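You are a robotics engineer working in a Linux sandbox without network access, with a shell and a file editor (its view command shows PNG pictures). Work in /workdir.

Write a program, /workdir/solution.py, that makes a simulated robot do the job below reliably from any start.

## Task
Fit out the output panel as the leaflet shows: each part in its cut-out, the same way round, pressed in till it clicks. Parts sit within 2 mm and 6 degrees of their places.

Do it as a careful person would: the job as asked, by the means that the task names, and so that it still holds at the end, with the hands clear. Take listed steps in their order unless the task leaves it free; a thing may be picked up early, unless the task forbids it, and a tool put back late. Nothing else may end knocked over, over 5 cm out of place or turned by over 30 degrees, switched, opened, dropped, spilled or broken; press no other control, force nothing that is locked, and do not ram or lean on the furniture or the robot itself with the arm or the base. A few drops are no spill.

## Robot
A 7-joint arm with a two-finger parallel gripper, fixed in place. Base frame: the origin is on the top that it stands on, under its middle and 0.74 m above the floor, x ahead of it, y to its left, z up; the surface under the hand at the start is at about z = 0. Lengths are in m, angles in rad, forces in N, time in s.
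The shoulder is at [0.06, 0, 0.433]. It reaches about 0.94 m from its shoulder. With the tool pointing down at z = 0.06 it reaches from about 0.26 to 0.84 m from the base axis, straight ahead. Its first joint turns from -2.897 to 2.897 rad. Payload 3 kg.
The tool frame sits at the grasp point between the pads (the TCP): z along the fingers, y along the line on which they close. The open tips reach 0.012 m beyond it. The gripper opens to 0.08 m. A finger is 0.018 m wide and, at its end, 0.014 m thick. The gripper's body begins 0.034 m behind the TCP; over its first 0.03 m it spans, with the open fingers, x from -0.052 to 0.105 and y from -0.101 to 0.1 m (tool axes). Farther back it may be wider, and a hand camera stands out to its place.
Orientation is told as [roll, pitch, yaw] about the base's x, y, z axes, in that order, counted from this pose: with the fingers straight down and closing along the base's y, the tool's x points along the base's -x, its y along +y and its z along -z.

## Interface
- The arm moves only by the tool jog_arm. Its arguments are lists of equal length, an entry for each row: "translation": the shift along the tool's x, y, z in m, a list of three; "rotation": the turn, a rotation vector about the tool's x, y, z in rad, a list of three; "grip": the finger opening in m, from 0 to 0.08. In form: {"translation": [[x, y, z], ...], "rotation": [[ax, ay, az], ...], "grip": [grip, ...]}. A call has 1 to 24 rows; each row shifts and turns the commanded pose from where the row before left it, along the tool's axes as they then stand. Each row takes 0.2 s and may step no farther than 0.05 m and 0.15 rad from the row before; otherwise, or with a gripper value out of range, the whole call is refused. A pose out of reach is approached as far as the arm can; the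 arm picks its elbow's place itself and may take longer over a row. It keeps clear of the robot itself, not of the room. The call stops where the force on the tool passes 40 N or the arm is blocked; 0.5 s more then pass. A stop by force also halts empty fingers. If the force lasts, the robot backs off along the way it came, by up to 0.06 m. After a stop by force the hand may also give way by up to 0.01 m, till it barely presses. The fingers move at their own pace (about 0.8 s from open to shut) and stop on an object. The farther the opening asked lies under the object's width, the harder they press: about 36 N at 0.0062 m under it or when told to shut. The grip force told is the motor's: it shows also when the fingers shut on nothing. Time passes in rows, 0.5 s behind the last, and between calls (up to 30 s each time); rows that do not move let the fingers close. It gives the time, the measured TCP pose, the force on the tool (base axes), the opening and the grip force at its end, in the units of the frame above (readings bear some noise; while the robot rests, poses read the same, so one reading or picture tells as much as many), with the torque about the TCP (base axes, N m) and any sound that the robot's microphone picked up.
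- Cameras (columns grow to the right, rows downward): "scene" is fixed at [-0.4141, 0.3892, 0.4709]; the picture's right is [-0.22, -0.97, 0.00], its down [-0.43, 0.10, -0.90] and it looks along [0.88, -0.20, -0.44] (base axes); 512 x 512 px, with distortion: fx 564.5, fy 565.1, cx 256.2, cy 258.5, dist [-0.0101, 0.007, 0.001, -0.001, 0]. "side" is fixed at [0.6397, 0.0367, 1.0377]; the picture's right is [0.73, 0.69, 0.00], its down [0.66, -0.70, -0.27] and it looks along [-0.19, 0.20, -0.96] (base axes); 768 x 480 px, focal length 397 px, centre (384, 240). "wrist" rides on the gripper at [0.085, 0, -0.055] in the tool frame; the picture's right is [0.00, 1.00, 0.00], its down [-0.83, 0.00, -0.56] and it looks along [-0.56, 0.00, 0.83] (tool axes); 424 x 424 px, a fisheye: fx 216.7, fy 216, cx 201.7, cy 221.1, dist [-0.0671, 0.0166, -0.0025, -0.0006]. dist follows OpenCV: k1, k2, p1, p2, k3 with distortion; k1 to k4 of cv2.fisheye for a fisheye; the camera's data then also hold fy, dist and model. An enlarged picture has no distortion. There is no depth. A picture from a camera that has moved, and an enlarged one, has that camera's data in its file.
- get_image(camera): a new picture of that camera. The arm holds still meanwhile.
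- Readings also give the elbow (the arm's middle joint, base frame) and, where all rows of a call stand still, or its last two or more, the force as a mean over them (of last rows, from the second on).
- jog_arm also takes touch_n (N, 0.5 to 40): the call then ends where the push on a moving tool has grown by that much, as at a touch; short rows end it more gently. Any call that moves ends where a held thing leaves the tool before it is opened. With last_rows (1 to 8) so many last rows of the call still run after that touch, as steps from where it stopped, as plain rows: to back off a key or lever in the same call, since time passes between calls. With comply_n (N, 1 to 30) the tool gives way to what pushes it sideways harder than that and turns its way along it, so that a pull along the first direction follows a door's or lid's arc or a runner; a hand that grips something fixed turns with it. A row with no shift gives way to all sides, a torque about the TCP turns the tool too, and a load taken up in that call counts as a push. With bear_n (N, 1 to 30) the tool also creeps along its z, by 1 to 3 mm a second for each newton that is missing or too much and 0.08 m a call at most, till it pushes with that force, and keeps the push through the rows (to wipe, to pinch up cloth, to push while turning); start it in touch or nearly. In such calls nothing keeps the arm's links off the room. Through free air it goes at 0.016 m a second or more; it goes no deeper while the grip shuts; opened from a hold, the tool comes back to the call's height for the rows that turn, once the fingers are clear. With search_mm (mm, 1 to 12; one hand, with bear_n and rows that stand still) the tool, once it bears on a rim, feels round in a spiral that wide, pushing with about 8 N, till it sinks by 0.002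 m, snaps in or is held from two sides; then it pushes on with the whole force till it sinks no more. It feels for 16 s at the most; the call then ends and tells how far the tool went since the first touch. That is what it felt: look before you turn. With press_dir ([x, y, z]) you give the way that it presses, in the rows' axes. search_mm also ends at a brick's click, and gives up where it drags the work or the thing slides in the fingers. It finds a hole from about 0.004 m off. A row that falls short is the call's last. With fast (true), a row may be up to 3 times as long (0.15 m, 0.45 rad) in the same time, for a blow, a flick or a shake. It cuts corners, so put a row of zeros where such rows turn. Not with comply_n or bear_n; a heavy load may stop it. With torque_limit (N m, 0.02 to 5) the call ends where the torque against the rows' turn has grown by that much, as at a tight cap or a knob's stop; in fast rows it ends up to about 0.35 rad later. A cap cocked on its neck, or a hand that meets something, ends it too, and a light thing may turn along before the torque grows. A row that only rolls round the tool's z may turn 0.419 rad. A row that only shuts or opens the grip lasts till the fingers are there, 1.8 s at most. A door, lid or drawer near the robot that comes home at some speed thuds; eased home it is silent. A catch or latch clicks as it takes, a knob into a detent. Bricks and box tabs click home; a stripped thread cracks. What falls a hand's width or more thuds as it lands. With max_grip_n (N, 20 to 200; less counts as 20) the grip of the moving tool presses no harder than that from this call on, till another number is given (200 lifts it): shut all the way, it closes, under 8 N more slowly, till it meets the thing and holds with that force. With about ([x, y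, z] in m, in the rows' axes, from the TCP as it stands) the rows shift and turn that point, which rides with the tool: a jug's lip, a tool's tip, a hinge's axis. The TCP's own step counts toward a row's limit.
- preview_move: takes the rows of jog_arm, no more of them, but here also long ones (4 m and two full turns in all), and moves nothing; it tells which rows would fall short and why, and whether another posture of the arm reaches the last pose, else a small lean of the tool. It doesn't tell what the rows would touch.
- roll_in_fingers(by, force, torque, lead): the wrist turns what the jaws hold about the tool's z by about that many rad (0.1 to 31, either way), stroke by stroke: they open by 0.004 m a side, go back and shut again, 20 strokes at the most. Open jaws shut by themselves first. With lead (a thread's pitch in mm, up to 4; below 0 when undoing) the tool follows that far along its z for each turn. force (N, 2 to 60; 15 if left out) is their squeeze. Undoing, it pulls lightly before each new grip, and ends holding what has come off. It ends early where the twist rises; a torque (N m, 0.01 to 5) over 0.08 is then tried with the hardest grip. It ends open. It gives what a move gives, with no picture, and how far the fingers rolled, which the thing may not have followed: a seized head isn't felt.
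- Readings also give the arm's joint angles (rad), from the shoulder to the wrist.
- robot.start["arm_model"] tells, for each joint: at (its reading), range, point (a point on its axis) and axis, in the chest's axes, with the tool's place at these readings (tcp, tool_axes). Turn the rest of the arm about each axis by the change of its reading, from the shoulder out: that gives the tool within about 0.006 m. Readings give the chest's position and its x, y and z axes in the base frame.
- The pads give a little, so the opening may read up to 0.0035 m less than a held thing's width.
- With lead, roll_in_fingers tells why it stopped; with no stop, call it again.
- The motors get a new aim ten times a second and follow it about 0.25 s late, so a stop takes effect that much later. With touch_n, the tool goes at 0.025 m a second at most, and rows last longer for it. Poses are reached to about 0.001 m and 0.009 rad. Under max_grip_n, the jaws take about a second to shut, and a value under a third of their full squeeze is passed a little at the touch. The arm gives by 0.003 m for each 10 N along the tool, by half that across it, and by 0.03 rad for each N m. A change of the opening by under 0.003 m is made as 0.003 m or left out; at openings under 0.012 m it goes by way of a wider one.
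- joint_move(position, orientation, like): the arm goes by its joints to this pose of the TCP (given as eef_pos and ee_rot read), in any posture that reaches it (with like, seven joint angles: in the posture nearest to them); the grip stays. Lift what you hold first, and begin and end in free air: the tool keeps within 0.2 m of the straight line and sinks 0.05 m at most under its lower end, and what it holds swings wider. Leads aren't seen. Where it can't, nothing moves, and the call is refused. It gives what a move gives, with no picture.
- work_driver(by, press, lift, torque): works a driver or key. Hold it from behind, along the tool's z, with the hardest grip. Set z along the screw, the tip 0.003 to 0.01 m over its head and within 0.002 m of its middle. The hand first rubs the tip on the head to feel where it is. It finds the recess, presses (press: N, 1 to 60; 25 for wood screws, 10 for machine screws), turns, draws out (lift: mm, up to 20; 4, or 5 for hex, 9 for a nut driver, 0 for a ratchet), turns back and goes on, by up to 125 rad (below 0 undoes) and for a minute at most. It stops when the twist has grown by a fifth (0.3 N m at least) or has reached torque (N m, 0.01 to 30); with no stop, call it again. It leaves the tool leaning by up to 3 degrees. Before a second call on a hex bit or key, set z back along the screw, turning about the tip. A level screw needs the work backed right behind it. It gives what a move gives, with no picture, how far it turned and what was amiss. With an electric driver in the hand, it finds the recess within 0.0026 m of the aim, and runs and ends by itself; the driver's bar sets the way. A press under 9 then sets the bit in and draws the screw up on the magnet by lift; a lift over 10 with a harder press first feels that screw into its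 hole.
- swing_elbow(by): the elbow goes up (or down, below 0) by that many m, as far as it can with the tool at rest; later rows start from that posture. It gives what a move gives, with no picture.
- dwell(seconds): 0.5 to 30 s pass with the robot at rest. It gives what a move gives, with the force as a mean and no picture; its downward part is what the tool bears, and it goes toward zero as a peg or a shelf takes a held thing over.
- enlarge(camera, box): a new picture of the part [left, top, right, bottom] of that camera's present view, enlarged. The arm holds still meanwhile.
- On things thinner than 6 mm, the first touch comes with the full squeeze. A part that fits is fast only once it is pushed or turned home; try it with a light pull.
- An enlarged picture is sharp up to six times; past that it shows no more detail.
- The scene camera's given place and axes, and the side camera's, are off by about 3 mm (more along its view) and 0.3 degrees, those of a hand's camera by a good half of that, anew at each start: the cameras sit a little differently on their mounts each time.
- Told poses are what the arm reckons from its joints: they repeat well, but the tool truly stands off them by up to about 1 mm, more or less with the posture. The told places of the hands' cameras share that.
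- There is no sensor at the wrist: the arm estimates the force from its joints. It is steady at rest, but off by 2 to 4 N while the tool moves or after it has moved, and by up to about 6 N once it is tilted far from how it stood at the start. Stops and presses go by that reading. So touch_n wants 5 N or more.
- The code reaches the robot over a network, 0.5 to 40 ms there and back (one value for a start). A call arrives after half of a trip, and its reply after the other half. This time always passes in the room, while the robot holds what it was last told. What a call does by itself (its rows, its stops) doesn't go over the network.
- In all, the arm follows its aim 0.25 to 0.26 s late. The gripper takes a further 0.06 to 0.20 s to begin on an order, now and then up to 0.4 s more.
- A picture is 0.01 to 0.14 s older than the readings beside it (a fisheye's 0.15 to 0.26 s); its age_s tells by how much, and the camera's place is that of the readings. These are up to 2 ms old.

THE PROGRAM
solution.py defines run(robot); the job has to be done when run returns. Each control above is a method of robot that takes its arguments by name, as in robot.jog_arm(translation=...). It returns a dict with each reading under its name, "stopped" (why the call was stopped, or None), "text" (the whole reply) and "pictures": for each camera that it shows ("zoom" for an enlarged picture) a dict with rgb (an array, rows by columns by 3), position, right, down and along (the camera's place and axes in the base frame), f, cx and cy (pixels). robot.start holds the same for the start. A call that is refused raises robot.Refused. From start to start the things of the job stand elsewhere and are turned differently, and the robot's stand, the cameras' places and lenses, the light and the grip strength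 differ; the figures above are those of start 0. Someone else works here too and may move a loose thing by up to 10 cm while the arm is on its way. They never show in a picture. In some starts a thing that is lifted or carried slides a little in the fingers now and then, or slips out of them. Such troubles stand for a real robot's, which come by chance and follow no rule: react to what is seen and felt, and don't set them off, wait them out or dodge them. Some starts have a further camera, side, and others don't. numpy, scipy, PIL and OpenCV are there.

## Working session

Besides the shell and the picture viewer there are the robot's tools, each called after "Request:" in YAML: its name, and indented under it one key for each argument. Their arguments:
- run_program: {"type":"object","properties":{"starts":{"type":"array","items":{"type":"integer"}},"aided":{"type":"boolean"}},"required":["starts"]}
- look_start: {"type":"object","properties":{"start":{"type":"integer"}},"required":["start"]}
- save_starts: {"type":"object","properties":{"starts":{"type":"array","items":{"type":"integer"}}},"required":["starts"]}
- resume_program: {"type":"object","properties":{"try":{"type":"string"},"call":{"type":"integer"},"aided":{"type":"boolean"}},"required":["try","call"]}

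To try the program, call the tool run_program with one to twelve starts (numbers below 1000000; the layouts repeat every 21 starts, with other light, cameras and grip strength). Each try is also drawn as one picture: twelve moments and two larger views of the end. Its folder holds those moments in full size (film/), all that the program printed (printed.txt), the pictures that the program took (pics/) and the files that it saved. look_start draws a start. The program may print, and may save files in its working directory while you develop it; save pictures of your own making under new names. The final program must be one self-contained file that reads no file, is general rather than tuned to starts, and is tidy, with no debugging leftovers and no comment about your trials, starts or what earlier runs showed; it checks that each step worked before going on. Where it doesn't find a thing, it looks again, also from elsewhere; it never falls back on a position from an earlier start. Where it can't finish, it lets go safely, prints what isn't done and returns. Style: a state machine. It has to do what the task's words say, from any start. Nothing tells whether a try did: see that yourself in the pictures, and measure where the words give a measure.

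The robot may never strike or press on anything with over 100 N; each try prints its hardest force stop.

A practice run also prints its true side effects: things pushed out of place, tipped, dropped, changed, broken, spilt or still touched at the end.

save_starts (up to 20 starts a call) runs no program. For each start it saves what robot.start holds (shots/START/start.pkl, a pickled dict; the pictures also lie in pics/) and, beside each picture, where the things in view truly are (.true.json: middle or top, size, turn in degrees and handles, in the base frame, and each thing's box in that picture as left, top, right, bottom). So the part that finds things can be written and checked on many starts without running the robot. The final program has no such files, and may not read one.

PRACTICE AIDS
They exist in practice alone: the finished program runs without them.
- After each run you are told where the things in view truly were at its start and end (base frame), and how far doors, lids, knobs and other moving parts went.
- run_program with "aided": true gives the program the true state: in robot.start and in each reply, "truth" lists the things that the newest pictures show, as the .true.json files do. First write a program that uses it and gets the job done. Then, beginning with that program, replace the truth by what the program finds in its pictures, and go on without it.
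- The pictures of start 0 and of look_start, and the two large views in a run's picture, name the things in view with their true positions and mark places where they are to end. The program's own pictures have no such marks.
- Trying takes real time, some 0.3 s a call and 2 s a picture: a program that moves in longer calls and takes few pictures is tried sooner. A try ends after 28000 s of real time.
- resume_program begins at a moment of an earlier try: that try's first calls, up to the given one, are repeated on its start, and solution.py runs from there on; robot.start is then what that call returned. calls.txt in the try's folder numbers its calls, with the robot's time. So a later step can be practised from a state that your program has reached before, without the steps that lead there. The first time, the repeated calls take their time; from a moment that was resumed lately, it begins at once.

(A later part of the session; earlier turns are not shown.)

```bash
cd /workdir; ls; wc -l src/*.py; cat src/00_head.py src/10_geometry.py src/15_shapes.py
```

```text
dev
mont.py
old
pics
runs
shots
solution.py
src
start0
v
   18 src/00_head.py
   87 src/10_geometry.py
  214 src/15_shapes.py
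  115 src/20_things.py
  115 src/30_kinematics.py
  231 src/40_vision.py
   84 src/50_bench.py
  306 src/55_recognition.py
  192 src/60_arm.py
  254 src/70_planning.py
 1616 total
"""Fits out the output panel: finds the spilled parts, stands each one up, sets it into its
cut-out in the leaflet's order and presses it home.

Lengths are in m unless a name or a table says mm.  Poses are 4 x 4 matrices.
"""
from dataclasses import dataclass, field
from functools import cache, cached_property
from itertools import islice, product

import cv2
import numpy as np
from scipy.ndimage import gaussian_filter, maximum_filter
from scipy.sparse.csgraph import dijkstra
from scipy.spatial.transform import Rotation

MM = 1e-3
DEG = np.pi / 180
X, Y, Z = np.eye(3)
# ---------------------------------------------------------------------------------------------
# Poses
# ---------------------------------------------------------------------------------------------

def turn(vector):
    """Rotation matrix (or matrices) of a rotation vector."""
    vector = np.array(vector, float)
    return Rotation.from_rotvec(vector.reshape(-1, 3)).as_matrix().reshape(vector.shape + (3,))


def turn_vector(matrix):
    return Rotation.from_matrix(matrix).as_rotvec()


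def about_y(angle):
    c, s, one, zero = np.cos(angle), np.sin(angle), np.ones_like(angle), np.zeros_like(angle)
    return np.stack([c, zero, s, zero, one, zero, -s, zero, c], -1).reshape(np.shape(angle) + (3, 3))


def about_z(angle):
    c, s, one, zero = np.cos(angle), np.sin(angle), np.ones_like(angle), np.zeros_like(angle)
    return np.stack([c, -s, zero, s, c, zero, zero, zero, one], -1).reshape(np.shape(angle) + (3, 3))


def make_pose(rotation=np.eye(3), position=(0, 0, 0)):
    rotation, position = np.asarray(rotation, float), np.asarray(position, float)
    pose = np.zeros(np.broadcast_shapes(rotation.shape[:-2], position.shape[:-1]) + (4, 4))
    pose[..., :3, :3], pose[..., :3, 3], pose[..., 3, 3] = rotation, position, 1
    return pose


def shift(position):
    return make_pose(position=position)


def raised(pose, height):
    return shift(np.multiply.outer(height, Z)) @ pose


def invert(pose):
    back = np.swapaxes(pose[..., :3, :3], -1, -2)
    return make_pose(back, -(back @ pose[..., :3, 3:])[..., 0])


def carry(pose, points):
    """Points given in the frame of a pose, expressed in the frame that the pose is given in."""
    points = np.asarray(points, float)
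    if pose.ndim == 2:
        return points @ pose[:3, :3].T + pose[:3, 3]
    offset = pose[..., :3, 3] if points.ndim == 1 else pose[..., None, :3, 3]
    return points @ np.swapaxes(pose[..., :3, :3], -1, -2) + offset


def nudge(pose, step, pivot):
    """The pose shifted by step[:3] and turned by step[3:] about a point, in the outer frame."""
    rotation = turn(step[..., 3:])
    return make_pose(rotation, pivot + step[..., :3] - (rotation @ pivot[..., None])[..., 0]) @ pose


def length(vector):
    return np.linalg.norm(vector, axis=-1)


def unit(vector):
    vector = np.asarray(vector, float)
    return vector / np.maximum(length(vector), 1e-12)[..., None]


def angle_between(a, b):
    return np.arccos(np.clip(np.sum(unit(a) * unit(b), -1), -1, 1))


def pose_gap(a, b):
    """Distance and angle between two poses."""
    return length(a[:3, 3] - b[:3, 3]), length(turn_vector(a[:3, :3].T @ b[:3, :3]))


def sphere_points(count):
    index = np.arange(count) + 0.5
    height, azimuth = 1 - 2 * index / count, index * np.pi * (1 + 5 ** 0.5)
    radius = np.sqrt(1 - height ** 2)
    return np.c_[radius * np.cos(azimuth), radius * np.sin(azimuth), height]


def grid(*axes):
    """Every combination of the values on the axes, one to a row."""
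    return np.stack(np.meshgrid(*axes, indexing='ij'), -1).reshape(-1, len(axes))
# ---------------------------------------------------------------------------------------------
# Shapes for seeing, boxes for keeping clear
# ---------------------------------------------------------------------------------------------

def rectangle(width, depth, z, x=0.0, y=0.0):
    """Corners in m, counter-clockwise, from measures in mm; z may hold one height per corner."""
    corners = np.array([[-1, -1], [1, -1], [1, 1], [-1, 1]]) * [width / 2, depth / 2] + [x, y]
    return np.c_[corners, np.broadcast_to(z, 4)] * MM


def circle(diameter, z, x=0.0, y=0.0, sides=24):
    """Corners in m, counter-clockwise, from measures in mm."""
    a = np.arange(sides) * 2 * np.pi / sides
    return np.c_[x + diameter / 2 * np.cos(a), y + diameter / 2 * np.sin(a), np.full(sides, z)] * MM


def outline(size, z, inset=0.0, x=0.0, y=0.0):
    """A circle for a size of one number, a rectangle for one of two."""
    return (circle if len(size) == 1 else rectangle)(*(s - 2 * inset for s in size), z, x, y)


def ring_normal(ring):
    return unit(np.cross(ring[1] - ring[0], ring[2] - ring[1]))


@dataclass
class Edges:
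    """Straight edges with the normals of the two faces that meet in each.

    An edge shows as an outline where just one face is turned to the camera; a crease also shows
    where both are.
    """
    start: np.ndarray
    end: np.ndarray
    face_a: np.ndarray
    face_b: np.ndarray
    crease: np.ndarray

    @staticmethod
    def join(items):
        return Edges(*(np.concatenate([getattr(e, name) for e in items])
                       for name in ('start', 'end', 'face_a', 'face_b', 'crease')))

    @staticmethod
    def loop(ring, face_a, face_b, crease):
        return Edges(ring, np.roll(ring, -1, 0), np.broadcast_to(face_a, ring.shape),
                     np.broadcast_to(face_b, ring.shape), np.full(len(ring), crease))

    @staticmethod
    def printed(ring):
        """The border of a flat mark on a face."""
        return Edges.loop(ring, ring_normal(ring), ring_normal(ring), True)

    @staticmethod
    def opening(ring, depth):
        """The upper and lower rim of a cut-out in a level sheet."""
        wall = unit(np.cross(Z, np.roll(ring, -1, 0) - ring))
        return Edges.join([Edges.loop(ring, Z, wall, False),
                           Edges.loop(ring - depth * Z, -Z, wall, False)])


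class Block:
    """A convex solid through a stack of rings, all of one material."""

    def __init__(self, material, *rings):
        self.material = material
        rings = np.array(rings)
        self.corners = rings.reshape(-1, 3)
        low, high = rings[:-1], rings[1:]
        sides = unit(np.cross(np.roll(high, -1, 1) - low, high - np.roll(low, -1, 1)))
        bottom, top = -ring_normal(rings[0]), ring_normal(rings[-1])
        self.normals = np.vstack([bottom, sides.reshape(-1, 3), top])
        self.offsets = (self.normals @ self.corners.T).max(1)
        bands = [bottom, *sides, top]
        edges = [Edges.loop(ring, bands[i], bands[i + 1], False) for i, ring in enumerate(rings)]
        edges += [Edges(a, b, side, np.roll(side, 1, 0), np.zeros(len(a), bool))
                  for a, b, side in zip(low, high, sides)]
        self.edges = Edges.join(edges)
        self.edges.crease = angle_between(self.edges.face_a, self.edges.face_b) > 58 * DEG

    def cast(self, origin, directions, inset=0.0):
        """Ray parameter at which rays enter the block (inf for a miss), and the face entered."""
        slope = self.normals @ directions.T
        slope[np.abs(slope) < 1e-12] = 1e-12
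        t = (self.offsets - inset - origin @ self.normals.T).reshape(-1, len(self.offsets)).T / slope
        entering = np.where(slope < 0, t, -np.inf)
        enter, leave = entering.max(0), np.where(slope > 0, t, np.inf).min(0)
        return np.where((enter < leave) & (leave > 0), enter, np.inf), entering.argmax(0)


def box_block(material, x, y, z):
    """A block from its ranges along the three axes, in mm."""
    size, middle = (x[1] - x[0], y[1] - y[0]), ((x[0] + x[1]) / 2, (y[0] + y[1]) / 2)
    return Block(material, rectangle(*size, z[0], *middle), rectangle(*size, z[1], *middle))


class Shape:
    """Blocks with flat marks on them: what a thing looks like, in its own frame."""

    def __init__(self, blocks, marks=(), edges=None, spacing=1.2 * MM):
        self.blocks, self.marks = blocks, marks
        self.corners = np.vstack([b.corners for b in blocks])
        self.middle = (self.corners.min(0) + self.corners.max(0)) / 2
        self.radius = length(self.corners - self.middle).max()
        if edges is None:
            edges = [b.edges for b in blocks] + [Edges.printed(ring) for _, ring in marks]
        self.edges = Edges.join(edges)
        spans = self.edges.end - self.edges.start
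        counts = np.round(length(spans) / spacing).astype(int)
        self.sample_edge = np.repeat(np.arange(len(counts)), counts)
        share = np.concatenate([(np.arange(n) + 0.5) / max(n, 1) for n in counts])
        self.samples = self.edges.start[self.sample_edge] + spans[self.sample_edge] * share[:, None]
        self.tangents = unit(spans[self.sample_edge])

    def cast(self, origin, directions):
        """Distance to the first hit along unit rays, the material there and the normal there."""
        depth = np.full(len(directions), np.inf)
        material = np.full(len(directions), UNKNOWN)
        normal = np.zeros((len(directions), 3))
        near = np.flatnonzero(length(np.cross(self.middle - origin, directions)) < self.radius)
        origins = origin if origin.ndim == 1 else origin[near]
        for block in self.blocks:
            t, face = block.cast(origins, directions[near])
            nearer = t < depth[near]
            hit = near[nearer]
            depth[hit], material[hit], normal[hit] = t[nearer], block.material, block.normals[face[nearer]]
        points = origin + directions * np.minimum(depth, 10)[:, None]
        for mark, ring in self.marks:
            up = ring_normal(ring)
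            level = np.flatnonzero(np.abs((points - ring[0]) @ up) < 0.5 * MM)
            inward = np.cross(up, np.roll(ring, -1, 0) - ring)
            material[level[(points[level] @ inward.T > np.sum(ring * inward, 1)).all(1)]] = mark
        return depth, material, normal

    def hides(self, eye, points, slack=0.3 * MM):
        """Which points the shape hides from an eye, all in the shape's frame."""
        rays, distance = unit(points - eye), length(points - eye)
        hidden = np.zeros(len(points), bool)
        near = np.flatnonzero(length(np.cross(self.middle - eye, rays)) < self.radius)
        for block in self.blocks if len(near) else ():
            hidden[near] |= block.cast(eye, rays[near], 0.05 * MM)[0] < distance[near] - slack
        return hidden

    def visible_samples(self, eye):
        """Indices of the edge samples that an eye sees, in the shape's frame."""
        sight = unit(eye - self.samples)
        facing_a = np.sum(self.edges.face_a[self.sample_edge] * sight, 1)
        facing_b = np.sum(self.edges.face_b[self.sample_edge] * sight, 1)
        border = (facing_a > 0) != (facing_b > 0)
        crease = self.edges.crease[self.sample_edge] & (np.minimum(facing_a, facing_b) > 0.15)
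        index = np.flatnonzero((border | crease) & (np.abs(np.sum(self.tangents * sight, 1)) < 0.95))
        return index[~self.hides(eye, self.samples[index])]


@dataclass
class Boxes:
    """Oriented boxes: poses (... x k x 4 x 4) and half sizes (k x 3)."""
    poses: np.ndarray
    halves: np.ndarray

    @staticmethod
    def of(*ranges):
        """Boxes along the axes, each from its three ranges in mm."""
        ranges = np.array(ranges, float) * MM
        return Boxes(shift(ranges.mean(2)), np.abs(ranges[..., 1] - ranges[..., 0]) / 2)

    @staticmethod
    def around(blocks):
        return Boxes.of(*(np.c_[b.corners.min(0), b.corners.max(0)] / MM for b in blocks))

    @staticmethod
    def join(items):
        return Boxes(np.concatenate([b.poses for b in items], -3), np.vstack([b.halves for b in items]))

    def at(self, pose):
        return Boxes(pose[..., None, :, :] @ self.poses, self.halves)

    def only(self, which):
        return Boxes(self.poses[..., which, :, :], self.halves[which])

    def grown(self, by):
        return Boxes(self.poses, self.halves + by)

    def as_screen(self):
        """The boxes as a shape that only blocks the view."""
        rings = [(carry(pose, rectangle(2 * x, 2 * y, -z)), carry(pose, rectangle(2 * x, 2 * y, z)))
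                 for pose, (x, y, z) in zip(self.poses, self.halves / MM)]
        return Shape([Block(UNKNOWN, *pair) for pair in rings], spacing=10.0)


def clearance(movers, fixed, cap=0.02):
    """For each of n sets of moving boxes, its least gap to the fixed ones (up to `cap`)."""
    back = invert(fixed.poses)
    middles = np.einsum('fij,nkj->nkfi', back[:, :3], movers.poses[..., :, 3], optimize=True)
    outside = length(np.maximum(np.abs(middles) - fixed.halves, 0))
    n, k, f = np.nonzero(outside < length(movers.halves)[:, None] + cap)
    axes, offset = back[f, :3, :3] @ movers.poses[n, k, :3, :3], middles[n, k, f]
    a, b, size = fixed.halves[f], movers.halves[k], np.abs(axes)
    gap = np.full(len(n), -np.inf)
    for apart in (np.abs(offset) - a - np.einsum('pij,pj->pi', size, b),
                  np.abs(np.einsum('pij,pi->pj', axes, offset)) - b - np.einsum('pij,pi->pj', size, a)):
        gap = np.maximum(gap, length(np.maximum(apart, 0)) + np.minimum(apart.max(1), 0))
    near = np.flatnonzero(gap < cap)
    axes, size, offset, a, b = axes[near], size[near], offset[near], a[near], b[near]
    for i, j, k in ((0, 1, 2), (1, 2, 0), (2, 0, 1)):
        reach = (a[:, j, None] * size[:, k] + a[:, k, None] * size[:, j]
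                 + np.roll(b, -1, 1) * np.roll(size[:, i], -2, 1)
                 + np.roll(b, -2, 1) * np.roll(size[:, i], -1, 1))
        apart = np.abs(offset[:, k, None] * axes[:, j] - offset[:, j, None] * axes[:, k]) - reach
        norm = np.sqrt(np.maximum(1 - axes[:, i] ** 2, 0))
        gap[near] = np.maximum(gap[near], np.where(norm > 0.02, apart / np.maximum(norm, 0.02), -1).max(1))
    least = np.full(len(movers.poses), cap)
    np.minimum.at(least, n, gap)
    return least
```

```bash
cd /workdir; cat src/20_things.py src/30_kinematics.py
```

```text
# ---------------------------------------------------------------------------------------------
# The parts and the bench.  A part's frame lies in the middle of its foot with z through its face;
# fitted, it has the pallet's axes: x from the outlets to the switch, y towards the leaflet.
# ---------------------------------------------------------------------------------------------

BLACK, WHITE, RED, BLUE, GREEN, METAL, DISPLAY, TABLE, PALLET, TRAY, PANEL, UNKNOWN = range(12)
PART_MATERIALS = 7
CHAMFER, CHAMFER_HEIGHT = 1.5, 3.0      # mm, at the foot of every part
PANEL_TOP = 48.0                        # mm


class Kind:
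    """A type of part: a black body under a flange, both round or both square.  Measures in mm.

    `turns` is the number of ways in which it fits its cut-out; where it matters which, `cue` is
    the material of the marks that tell.  `press_gap` is the opening at which the fingertips bear
    on the flange and spare what stands on it.
    """

    def __init__(self, name, body, neck, flange, face, material, tops=(), marks=(),
                 turns=1, cue=None, press_gap=0.0):
        self.name, self.body, self.neck, self.flange, self.face = name, body, neck, flange, face
        self.turns, self.cue, self.press_gap = turns, cue, press_gap
        self.round = len(body) == 1
        trunk = Block(BLACK, outline(body, 0, CHAMFER), outline(body, CHAMFER_HEIGHT), outline(body, neck))
        collar = Block(material, outline(flange, neck, 0.5), outline(flange, neck + 0.5),
                       outline(flange, face - 0.5), outline(flange, face, 0.5))
        self.shape = Shape([trunk, collar, *tops], marks)
        self.boxes = Boxes.around(self.shape.blocks)
        self.height = self.shape.corners[:, 2].max() / MM


OUTLET = Kind('mains outlet', (40, 40), 24, (46, 46), 28, WHITE, turns=4, cue=BLACK,
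              marks=[(BLACK, rectangle(3, 9, 28, 0, 9)),
                     (BLACK, circle(5.8, 28, -10, -7, 12)), (BLACK, circle(5.8, 28, 10, -7, 12))])
METER = Kind('volt meter', (45, 26), 22.5, (50, 31), 25.7, BLACK, turns=2, cue=WHITE,
             marks=[(DISPLAY, rectangle(42, 20, 25.7)),
                    (WHITE, np.array([[14.5, -6.9, 25.7], [16.1, -6.9, 25.7], [13.3, 1.3, 25.7], [11.6, 1.3, 25.7]]) * MM),
                    (WHITE, np.array([[14.7, -6.9, 25.7], [16.3, -6.9, 25.7], [19.2, 1.3, 25.7], [17.5, 1.3, 25.7]]) * MM)])
MODULE = Kind('charging module', (31, 17), 26, (36, 22), 29.3, BLUE, turns=2,
              marks=[(METAL, rectangle(13.7, 6.4, 29.3, x)) for x in (-7.5, 7.5)])
ROCKER = Kind('rocker switch', (22, 28), 24, (26, 32), 27, BLACK, turns=2, cue=WHITE, press_gap=21,
              tops=[Block(RED, rectangle(18, 12, 27, 0, -6), rectangle(18, 12, (33, 33, 29, 29), 0, -6)),
                    Block(RED, rectangle(18, 12, 27, 0, 6), rectangle(18, 12, 29, 0, 6))],
              marks=[(WHITE, rectangle(1.6, 6, 29, 0, 6.6))])
LAMP = Kind('pilot lamp', (13,), 24, (17,), 27, GREEN,
            tops=[Block(GREEN, circle(13.3, 27), circle(13.25, 30.3), circle(11, 33.2), circle(6, 34))])
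BREAKER = Kind('reset breaker', (16,), 28, (22,), 32, METAL, press_gap=13,
               tops=[Block(BLACK, circle(9.5, 32), circle(9.5, 38.3), circle(8.1, 39))])
KINDS = [OUTLET, METER, MODULE, ROCKER, LAMP, BREAKER]


@dataclass(frozen=True)
class Slot:
    """A cut-out, its place on the pallet in mm and the kind of part that belongs in it."""
    kind: Kind
    x: float
    y: float

    def rim(self, grown=0.0):
        return outline(self.kind.body, PANEL_TOP, -0.25 - grown, self.x, self.y)

    @property
    def seat(self):
        """The pose of the fitted part on the pallet."""
        return shift(np.array([self.x, self.y, PANEL_TOP - self.kind.neck]) * MM)


SLOTS = [Slot(OUTLET, -90, -2), Slot(OUTLET, -32, -2), Slot(METER, 36, 22), Slot(MODULE, 36, -26),
         Slot(ROCKER, 98, 20), Slot(LAMP, 109, -27), Slot(BREAKER, 80, -27)]    # the leaflet's order

POCKETS = [rectangle(42, 42, 22, -250, 45), rectangle(42, 42, 22, -250, -45), rectangle(47, 28, 22, 225, 55),
           rectangle(33, 19, 22, 225, -5), rectangle(18, 18, 22, 225, -60), rectangle(24, 30, 22, 290, 55),
           rectangle(15, 15, 22, 292, -45)]
TABLE_TOP = box_block(TABLE, (-680, 680), (-390, 390), (-200, 0))
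PALLET_BLOCKS = [box_block(PALLET, (-340, 340), (-120, 120), (0, 14)),
                 box_block(TRAY, (-290, -210), (-85, 85), (14, 22)),
                 box_block(TRAY, (190, 322), (-90, 90), (14, 22)),
                 box_block(TRAY, (-140, 140), (-66, 66), (14, 45))]
SHEET = box_block(PANEL, (-128, 128), (-54, 54), (44, PANEL_TOP))
FIXTURE = Shape([TABLE_TOP, *PALLET_BLOCKS, SHEET],
                marks=[(PALLET, ring) for ring in POCKETS] + [(UNKNOWN, slot.rim(1)) for slot in SLOTS],
                edges=[block.edges for block in (*PALLET_BLOCKS, SHEET)], spacing=6 * MM)
CUT_OUTS = Shape([SHEET], edges=[Edges.opening(slot.rim(), 2 * MM) for slot in SLOTS], spacing=1.5 * MM)
FIXTURE_BOXES = Boxes.join([Boxes.around([*PALLET_BLOCKS, SHEET]),
                            Boxes.of(((-1500, 1500), (-1500, 1500), (-200, 0)),     # table
                                     ((-1500, 1500), (380, 600), (0, 1500)),        # wall behind
                                     ((660, 900), (-1500, 1500), (0, 1500)))])      # wall beside

# The leaflet's frame lies in the middle of its lower edge; the board leans back over its foot.
LEAFLET_LEAN = make_pose(turn(60 * DEG * X), 5 * MM * Z)
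LEAFLET_FACE = carry(LEAFLET_LEAN, rectangle(420, 300, 0, 0, 150))
LEAFLET = Shape([Block(UNKNOWN, rectangle(420, 192, 0, 0, 96), LEAFLET_FACE)],
                edges=[Edges.printed(LEAFLET_FACE + 0.3 * MM * Z)], spacing=6 * MM)
LEAFLET_BOXES = Boxes.join([Boxes.of(((-213, 213), (-5, 304), (-10, 3))).at(LEAFLET_LEAN),
                            Boxes.of(((-213, 213), (0, 196), (0, 5)))])


def ground_map():
    """Heights of the table, the pallet and what is fixed to it, on a 1 mm raster."""
    heights = np.zeros((800, 1400), np.float32)
    for ring in [block.corners[4:] for block in (*PALLET_BLOCKS, SHEET)] + [p - 8 * MM * Z for p in POCKETS]:
        corners = np.round(ring[:, :2] / MM + (700, 400)).astype(np.int32)
        cv2.fillConvexPoly(heights, corners, float(ring[0, 2]))
    return heights


GROUND = ground_map()
LOW_GROUND = cv2.erode(GROUND, np.ones((5, 5)))


def ground_height(points, heights=GROUND):
    """Height of the ground under points in the pallet's frame."""
    return heights[np.clip(points[..., 1] / MM + 400.5, 0, 799).astype(int),
                   np.clip(points[..., 0] / MM + 700.5, 0, 1399).astype(int)]
# ---------------------------------------------------------------------------------------------
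# The arm's kinematics and bulk
# ---------------------------------------------------------------------------------------------

SHOULDER = np.array([0.06, 0, 0.433])
UPPER_ARM = np.array([0.0825, 0, 0.316])
FOREARM = np.array([-0.0825, 0, 0.384])
WRIST_TO_TOOL = np.array([-0.088, 0, 0.207])
JOINT_RANGE = np.array([[-2.862, 2.862], [-1.727, 1.727], [-2.862, 2.862], [0.105, 3.036],
                        [-2.862, 2.862], [-0.575, 3.124], [-3.647, 2.076]])
TOOL_DOWN = np.diag([-1.0, 1, -1])
CAMERA_SLANT = 0.5975
CAMERA_IN_TOOL = make_pose(about_y(-CAMERA_SLANT) @ about_z(np.pi / 2), [0.0847, -0.0007, -0.0549])
FULL_OPENING = 0.08
FINGERTIP = 0.012

HAND_BOXES = Boxes.join([
    Boxes.of(((-20, 20), (-104, 104), (-104, -34)),       # body
             ((-53, -20), (-17, 17), (-94, -43)),         # box at the back
             ((-46, 46), (-46, 46), (-156, -98)),         # flange
             ((-27, 27), (-112, 112), (-146, -98)),       # grip and cable
             ((20, 90), (-6, 6), (-104, -72))),           # camera stalk
    Boxes.of(((-14, 14), (-14, 14), (-27, 1))).at(CAMERA_IN_TOOL)])
HOUSING_BOXES = Boxes.of(((-132, -44), (-46, 46), (-82, 51)), ((-60, 48), (-56, 56), (-50, 50)))
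FOREARM_BOXES = Boxes.of(((-50, 50), (20, 130), (-170, 52)), ((-58, 58), (-58, 110), (-400, -170)),
                         ((20, 145), (-115, 115), (-445, -325)))
STAND_BOXES = Boxes.of(((-200, 150), (-130, 220), (69, 100)),         # plate
                       ((-115, 115), (-115, 115), (0, 70)),           # pedestal
                       ((-100, 133), (-90, 90), (100, 240)),          # foot of the arm
                       ((-10, 130), (-70, 70), (240, 360)),           # first link
                       ((-45, 165), (-105, 105), (360, 500)),         # shoulder
                       ((-205, -115), (125, 215), (100, 125)),        # foot of the post
                       ((-186, -134), (144, 196), (125, 1200)))       # post


def finger_boxes(opening, travel=0.0):
    """Both fingers in the tool's frame, with the room they sweep as each opens by `travel` more."""
    t = travel / MM
    parts = [((-6.5, 6.5), (0, t + 14), (0, 12)), ((-9, 9), (0, t + 14), (-7, 9.5)),
             ((-9.5, 9.5), (5, t + 21), (-16, -7)), ((-10.5, 10.5), (10, t + 26), (-34, -16))]
    finger = Boxes.of(*parts).at(shift(np.multiply.outer(opening, Y / 2)))
    return Boxes.join([finger, finger.at(make_pose(about_z(np.pi)))])


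def link_poses(joints):
    """Poses of the forearm (at the wrist), the wrist housing and the tool."""
    q = np.moveaxis(np.asarray(joints, float), -1, 0)
    upper = about_z(q[0]) @ about_y(q[1]) @ about_z(q[2])
    lower = upper @ about_y(q[3])
    wrist = SHOULDER + upper @ UPPER_ARM + lower @ FOREARM
    forearm = lower @ about_z(q[4])
    housing = forearm @ about_y(q[5])
    tool = make_pose(housing @ about_z(q[6]), wrist + housing @ WRIST_TO_TOOL)
    return make_pose(forearm, wrist), make_pose(housing, wrist), tool


def tool_pose(joints):
    return link_poses(joints)[2]


def arm_boxes(joints):
    forearm, housing, _ = link_poses(joints)
    return Boxes.join([FOREARM_BOXES.at(forearm), HOUSING_BOXES.at(housing)])


def postures(tools, margin=0.1, spare=3 * MM):
    """All postures (n x m x 7) for n tool poses, over a sweep of the last joint; NaN where none.

    The joints keep `margin` from their stops, and the arm stays `spare` short of full stretch.
    """
    rotation, position = tools[:, None, :3, :3], tools[:, None, :3, 3]
    to_shoulder = ((SHOULDER - position)[..., None, :] @ rotation)[..., 0, :]
    sweep = np.r_[np.arange(-12, 13) * 0.1, np.arange(1.4, 4.95, 0.2)]
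    q7 = -np.arctan2(to_shoulder[..., 1], to_shoulder[..., 0]) + sweep
    q7 = (q7 - JOINT_RANGE[6].mean() + np.pi) % (2 * np.pi) - np.pi + JOINT_RANGE[6].mean()
    housing = rotation @ about_z(-q7)
    back = ((SHOULDER - position)[..., None, :] @ housing)[..., 0, :] + WRIST_TO_TOOL
    a, b = length(UPPER_ARM), length(FOREARM)
    span = np.where(length(back) < a + b - spare, length(back), np.nan)
    with np.errstate(invalid='ignore'):
        q4 = np.arccos((span ** 2 - a * a - b * b) / (2 * a * b)) + angle_between(UPPER_ARM, FOREARM)
        seen = -about_y(-q4) @ UPPER_ARM - FOREARM
        lean = np.arcsin(-back[..., 1] / seen[..., 0])
    found = []
    for q5 in (lean, np.where(lean > 0, np.pi, -np.pi) - lean):
        q6 = np.arctan2(np.cos(q5) * seen[..., 0], seen[..., 2]) - np.arctan2(back[..., 0], back[..., 2])
        q6 = (q6 + np.pi / 2) % (2 * np.pi) - np.pi / 2
        upper = housing @ about_y(-q6) @ about_z(-q5) @ about_y(-q4)
        sign = np.where(upper[..., 2, 0] > 0, -1.0, 1.0)
        q1 = np.arctan2(sign * upper[..., 1, 2], sign * upper[..., 0, 2])
        q2 = sign * np.arccos(np.clip(upper[..., 2, 2], -1, 1))
        q3 = np.arctan2(sign * upper[..., 2, 1], -sign * upper[..., 2, 0])
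        found.append(np.stack([q1, q2, q3, q4, q5, q6, q7], -1))
    found = np.concatenate(found, 1)
    inside = ((found > JOINT_RANGE[:, 0] + margin) & (found < JOINT_RANGE[:, 1] - margin)).all(-1)
    return np.where(inside[..., None], found, np.nan)


def awkwardness(joints):
    """How far a posture is from elbow up with every joint well inside its range."""
    room = np.minimum(joints - JOINT_RANGE[:, 0], JOINT_RANGE[:, 1] - joints)
    return (0.6 * joints[..., 2] ** 2 + 0.15 * joints[..., 4] ** 2
            + 3 * np.sum(np.maximum(0.4 - room, 0) ** 2, -1))


def best_postures(tools, near=None):
    """For each tool pose the easiest posture, or that closest to `near`, and its cost (or inf)."""
    options = postures(tools)
    cost = awkwardness(options)
    if near is not None:
        cost = cost + 4 * np.sum((options - np.reshape(near, (-1, 1, 7))) ** 2, -1)
    cost = np.nan_to_num(cost, nan=np.inf)
    best = cost.argmin(1)
    rows = np.arange(len(tools))
    return np.nan_to_num(options[rows, best]), cost[rows, best]
```

```bash
cd /workdir; cat src/40_vision.py src/50_bench.py
```

```text
# ---------------------------------------------------------------------------------------------
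# Pictures, and fitting shapes to their edges
# ---------------------------------------------------------------------------------------------

class View:
    """A picture of the hand's camera; `mount` corrects the camera's told place."""

    def __init__(self, picture, mount, opening):
        self.rgb, self.opening = picture['rgb'], opening
        axes = np.array([picture['right'], picture['down'], picture['along']], float).T
        self.told = make_pose(Rotation.from_matrix(axes).as_matrix(), picture['position'])
        self.pose = self.told @ mount
        self.tool = self.told @ invert(CAMERA_IN_TOOL)
        self.focal = np.array([picture['f'], picture.get('fy', picture['f'])], float)
        self.middle = np.array([picture['cx'], picture['cy']]) - 0.5
        self.fisheye = picture['dist'] if picture.get('model') == 'fisheye' else None
        self.size = np.array(self.rgb.shape[1::-1])
        self._tones = {}

    @property
    def eye(self):
        return self.pose[:3, 3]

    @cached_property
    def hand(self):
        """The hand as a shape that blocks the view, and its pose."""
        boxes = Boxes.join([HAND_BOXES.only([0]), finger_boxes(self.opening)])
        return boxes.grown(1.2 * MM).as_screen(), self.tool

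    def project(self, points):
        local = (points - self.eye) @ self.pose[:3, :3]
        if self.fisheye is None:
            plane = local[..., :2] / np.maximum(local[..., 2:], 1e-4)
        else:
            angle = np.arctan2(length(local[..., :2]), local[..., 2])
            bent = angle * (1 + sum(k * angle ** (2 * i + 2) for i, k in enumerate(self.fisheye)))
            plane = unit(local[..., :2]) * bent[..., None]
        return plane * self.focal + self.middle

    def rays(self, pixels):
        """Unit rays through pixels of an enlarged picture."""
        plane = (pixels - self.middle) / self.focal
        return unit(np.c_[plane, np.ones(len(plane))] @ self.pose[:3, :3].T)

    def contains(self, pixels, border=0.0):
        return ((pixels >= border) & (pixels <= self.size - 1 - border)).all(-1)

    def shows(self, points, screens=(), slack=1.5 * MM):
        """Which points lie in the picture, hidden neither by the hand nor by the screens."""
        shown = self.contains(self.project(points), 3)
        for screen, place in (self.hand, *screens):
            back = invert(place)
            shown[shown] = ~screen.hides(carry(back, self.eye), carry(back, points[shown]), slack)
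        return shown

    def pixel_size(self, points):
        return float(np.mean((points - self.eye) @ self.pose[:3, 2]) / self.focal[0])

    def tones(self, blur):
        """The picture smoothed, on a scale on which dark and light edges weigh alike."""
        if blur not in self._tones:
            smooth = cv2.GaussianBlur(self.rgb.astype(np.float32), (0, 0), blur)
            self._tones[blur] = np.log(smooth + 20)
        return self._tones[blur]


def sample(image, pixels):
    """Values of an image at pixels (any leading axes)."""
    flat = pixels.reshape(len(pixels), -1, 2).astype(np.float32)
    values = cv2.remap(image, flat, None, cv2.INTER_LINEAR, borderMode=cv2.BORDER_REPLICATE)
    return values.reshape(pixels.shape[:-1] + image.shape[2:])


@dataclass
class Matches:
    """Edge samples of a shape in one view, and where the picture has an edge across each."""
    view: View
    samples: np.ndarray
    pixels: np.ndarray
    across: np.ndarray
    weight: np.ndarray
    scale: float

    def errors(self, pose):
        """How far the samples lie off the picture's edges, in m at their distance."""
        off = self.view.project(carry(pose, self.samples)) - self.pixels
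        return np.sum(off * self.across, 1) * self.scale


def match_edges(view, shape, pose, reach, screens):
    """Looks for the picture's edges within `reach` of the shape's; `screens` may hide it."""
    index = shape.visible_samples(carry(invert(pose), view.eye))
    index = index[view.shows(carry(pose, shape.samples[index]), screens)]
    if len(index) < 4:
        return None
    points = carry(pose, shape.samples[index])
    pixels = view.project(points)
    along = unit(view.project(points + 0.1 * MM * shape.tangents[index] @ pose[:3, :3].T) - pixels)
    across = along[:, ::-1] * [1, -1]
    scale = view.pixel_size(points)
    radius = max(reach / scale, 2.0)
    step = 1.0 if radius < 14 else 2.0
    offsets = np.arange(-np.ceil(radius / step) - 2, np.ceil(radius / step) + 3) * step
    strip = (pixels[:, None, None] + across[:, None, None] * offsets[:, None, None]
             + along[:, None, None] * np.array([-2.5, 0, 2.5])[:, None])
    profile = sample(view.tones(step), strip).mean(2)
    slope = length(profile[:, 2:] - profile[:, :-2])
    before, here, after = slope[:, :-2], slope[:, 1:-1], slope[:, 2:]
    offsets = offsets[2:-2]
    floor = np.clip(3 * np.percentile(slope, 25), 0.02, 0.06)
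    strength = np.clip((here - floor) / (here + 2 * floor), 0, 1) * ((here >= before) & (here > after))
    best = (strength * np.exp(-0.5 * (offsets / (0.7 * radius)) ** 2)).argmax(1)
    rows = np.arange(len(best))
    before, here, after = before[rows, best], here[rows, best], after[rows, best]
    fine = np.clip(0.5 * (before - after) / np.minimum(before - 2 * here + after, -1e-6), -0.5, 0.5)
    found = pixels + across * (offsets[best] + fine * step)[:, None]
    return Matches(view, shape.samples[index], found, across, strength[rows, best], scale)


def match_views(views, shape, pose, reach, screens):
    return [m for m in (match_edges(view, shape, pose, reach, screens) for view in views) if m]


def robust_step(errors, weight, spread, stiffness, pull=0.0):
    """One reweighted Gauss-Newton step for a function of a few small numbers."""
    count = len(stiffness)
    base = errors(np.zeros(count))
    jacobian = np.array([(errors(e) - base) / 1e-5 for e in np.eye(count) * 1e-5]).T
    step = np.zeros(count)
    for _ in range(4):
        w = weight / (1 + ((base + jacobian @ step) / spread) ** 2) ** 2 / spread ** 2
        normal = jacobian.T @ (jacobian * w[:, None]) + np.diag(stiffness)
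        step = -np.linalg.solve(normal, jacobian.T @ (w * base) + stiffness * pull)
    return step


def edge_support(found, errors):
    """The share of a shape's visible edges that the pictures bear out."""
    weight = np.concatenate([m.weight for m in found])
    tolerance = np.concatenate([np.full(len(m.weight), max(0.4 * MM, m.scale)) for m in found])
    return float(np.mean(np.minimum(3 * weight, 1) * np.exp(-0.5 * (errors / tolerance) ** 2)))


def fit_edges(views, shape, pose, reaches_mm, screens=(), free=(1, 1, 1, 1, 1, 1)):
    """Refines a pose on the edges in the views; also tells the share of edges borne out."""
    stiffness = np.where(free, [1 / (2 * MM) ** 2] * 3 + [1 / 0.1 ** 2] * 3, 1e16)
    support = 0.0
    for reach in np.array(reaches_mm) * MM:
        found = match_views(views, shape, pose, reach, screens)
        if not found:
            return pose, 0.0
        pivot = carry(pose, shape.middle)

        def errors(step):
            moved = nudge(pose, step, pivot)
            return np.concatenate([m.errors(moved) for m in found])

        step = robust_step(errors, np.concatenate([m.weight for m in found]), reach * 0.6, stiffness)
        support = edge_support(found, errors(step))
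        pose = nudge(pose, step, pivot)
    return pose, support


def calibrate(views, pallet, screens=()):
    """The pallet's pose and the camera's mount, from pictures of the cut-outs from all sides."""
    mount, support = np.eye(4), 0.0
    spreads = np.array([9 * MM, 9 * MM, 1 * MM, 0.002, 0.002, 0.1] + [2 * MM] * 3 + [0.004] * 3)
    for reach in np.array([5, 4, 3, 2, 1, 0.7, 0.5]) * MM:
        for view in views:
            view.pose = view.told @ mount
        found = match_views(views, CUT_OUTS, pallet, reach, screens)
        if not found:
            return pallet, mount, 0.0

        def stepped(step):
            return nudge(pallet, step[:6], pallet[:3, 3]), mount @ make_pose(turn(step[9:]), step[6:9])

        def errors(step):
            moved, remounted = stepped(step)
            for view in views:
                view.pose = view.told @ remounted
            return np.concatenate([m.errors(moved) for m in found])

        pull = np.r_[0, 0, pallet[2, 3], np.cross(Z, pallet[:3, 2]), mount[:3, 3], turn_vector(mount[:3, :3])]
        step = robust_step(errors, 0.02 * np.concatenate([m.weight for m in found]), reach * 0.5,
                           1 / spreads ** 2, pull)
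        support = edge_support(found, errors(step))
        pallet, mount = stepped(step)
    return pallet, mount, support


def find_pallet(view):
    """Where the orange trays and the light panel are in a picture, and how well they show."""
    cell, count = 5 * MM, 360
    axis = (np.arange(count) - count // 2) * cell
    blue, green, red = cv2.split(view.tones(0.7)[..., ::-1])
    orange = np.clip((red - blue) / 0.4, 0, 1) * np.clip((green - blue) / 0.15, 0, 1)
    light = np.clip((np.minimum(red, blue) - np.median(green)) / 0.3, 0, 1)
    layers = []
    for image, height, inside in ((orange, 22 * MM, np.isclose(GROUND, 22 * MM)),
                                  (light, PANEL_TOP * MM, np.isclose(GROUND, PANEL_TOP * MM))):
        pixels = view.project(grid(axis, axis, [height])[:, [1, 0, 2]]).reshape(count, count, 2)
        inside = cv2.resize(inside.astype(np.float32), None, fx=MM / cell, fy=MM / cell, interpolation=cv2.INTER_AREA)
        around = cv2.dilate(inside, np.ones((9, 9))) - inside
        template = inside / inside.sum() - around / around.sum()
        layers.append((np.pad(sample(image, pixels) * view.contains(pixels), 75), template))
    best = (-np.inf, None)
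    for yaw in np.arange(0, 360, 2.0):
        warp = cv2.getRotationMatrix2D((139.5, 79.5), -yaw, 1) + [[0, 0, 75 - 139.5], [0, 0, 75 - 79.5]]
        score = sum(cv2.matchTemplate(plan, cv2.warpAffine(template, warp, (151, 151)), cv2.TM_CCORR)
                    for plan, template in layers) / 2
        row, column = np.unravel_index(score.argmax(), score.shape)
        if score[row, column] > best[0]:
            best = (score[row, column], make_pose(about_z(yaw * DEG), [axis[column], axis[row], 0]))
    return best[1], best[0]


def find_leaflet(views, pallet):
    """The pose of the leaflet, a light board behind the pallet, and the share of edges seen."""
    options = grid(np.arange(-260, 261, 12) * MM, np.arange(120, 301, 8) * MM, np.arange(-15, 16, 3) * DEG)
    poses = pallet @ make_pose(about_z(options[:, 2]), np.c_[options[:, :2], np.zeros(len(options))])
    along, up = np.linspace(-0.19, 0.19, 9), np.linspace(0.02, 0.2, 5)
    inner, outer = (carry(LEAFLET_LEAN, np.vstack([grid(along, [gap], [0]), grid([gap - 0.21, 0.21 - gap], up, [0])]))
                    for gap in (0.008, -0.008))
    score = np.zeros(len(poses))
    for view in views:
        light = cv2.GaussianBlur(view.tones(1.0).min(2), (0, 0), 1.5)
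        inside, outside = (view.project(carry(poses, points)) for points in (inner, outer))
        step = np.clip(sample(light, inside) - sample(light, outside), -0.6, 0.6)
        score += np.sum(step * (view.contains(inside) & view.contains(outside)), 1)
    return fit_edges(views, LEAFLET, poses[score.argmax()], (10, 7, 5, 4), free=(1, 1, 0, 0, 0, 1))
# ---------------------------------------------------------------------------------------------
# What is known of the bench
# ---------------------------------------------------------------------------------------------

STAND = STAND_BOXES.grown(3 * MM).as_screen()
LEAFLET_ZONE = Boxes.of(((-450, 450), (130, 400), (0, 280)))


@dataclass(eq=False)
class Part:
    kind: Kind
    pose: np.ndarray
    facing_known: bool = False

    @property
    def centre(self):
        return carry(self.pose, self.kind.shape.middle)

    @property
    def tilt(self):
        return angle_between(self.pose[:3, 2], Z)

    @property
    def boxes(self):
        return self.kind.boxes.at(self.pose)


class Bench:
    """The places of the pallet, the leaflet and the parts, as last seen."""

    def __init__(self, pallet):
        self.pallet = pallet
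        self.leaflet = None
        self.white = None
        self.loose = []
        self.fitted = {}

    def point(self, x, y, z):
        """A point given in mm on the pallet."""
        return carry(self.pallet, np.array([x, y, z]) * MM)

    def parts(self, without=()):
        return [part for part in (*self.loose, *self.fitted.values()) if part not in without]

    def needed(self, kind):
        """How many parts of a kind are still to be fitted."""
        return sum(slot.kind is kind and slot not in self.fitted for slot in SLOTS)

    def missing(self, kind):
        """How many of those have not been found."""
        return self.needed(kind) - sum(part.kind is kind for part in self.loose)

    def has_room(self, part):
        """Whether a part could lie where it seems to, clear of the middles of the others."""
        return all(length(part.centre - other.centre) > 12 * MM for other in self.parts())

    def add(self, part, keep=()):
        """Notes a loose part; if there is one too many of its kind, the nearest older one has moved."""
        if not self.missing(part.kind):
            self.loose.remove(min((other for other in self.loose if other.kind is part.kind and other not in keep),
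                                  key=lambda other: length(other.centre - part.centre)))
        self.loose.append(part)

    def scenery(self, without=()):
        """Everything that shows in pictures, as shapes with their poses."""
        fixed = [(FIXTURE, self.pallet), (STAND, np.eye(4))]
        if self.leaflet is not None:
            fixed.append((LEAFLET, self.leaflet))
        return fixed + [(part.kind.shape, part.pose) for part in self.parts(without)]

    def obstacles(self, without=()):
        leaflet = LEAFLET_ZONE.at(self.pallet) if self.leaflet is None else LEAFLET_BOXES.at(self.leaflet)
        return Boxes.join([FIXTURE_BOXES.at(self.pallet), STAND_BOXES, leaflet]
                          + [part.boxes for part in self.parts(without)])

    def in_sight(self, eyes, points):
        """Which points (columns) the fixed things leave in sight of which eyes (rows)."""
        origins, ends = np.repeat(eyes, len(points), 0), np.tile(points, (len(eyes), 1))
        clear = np.ones(len(ends), bool)
        for shape, pose in self.scenery(without=self.parts()):
            back = invert(pose)
            depth = shape.cast(carry(back, origins), unit(ends - origins) @ back[:3, :3].T)[0]
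            clear &= depth > length(ends - origins) - 8 * MM
        return clear.reshape(len(eyes), -1)
```

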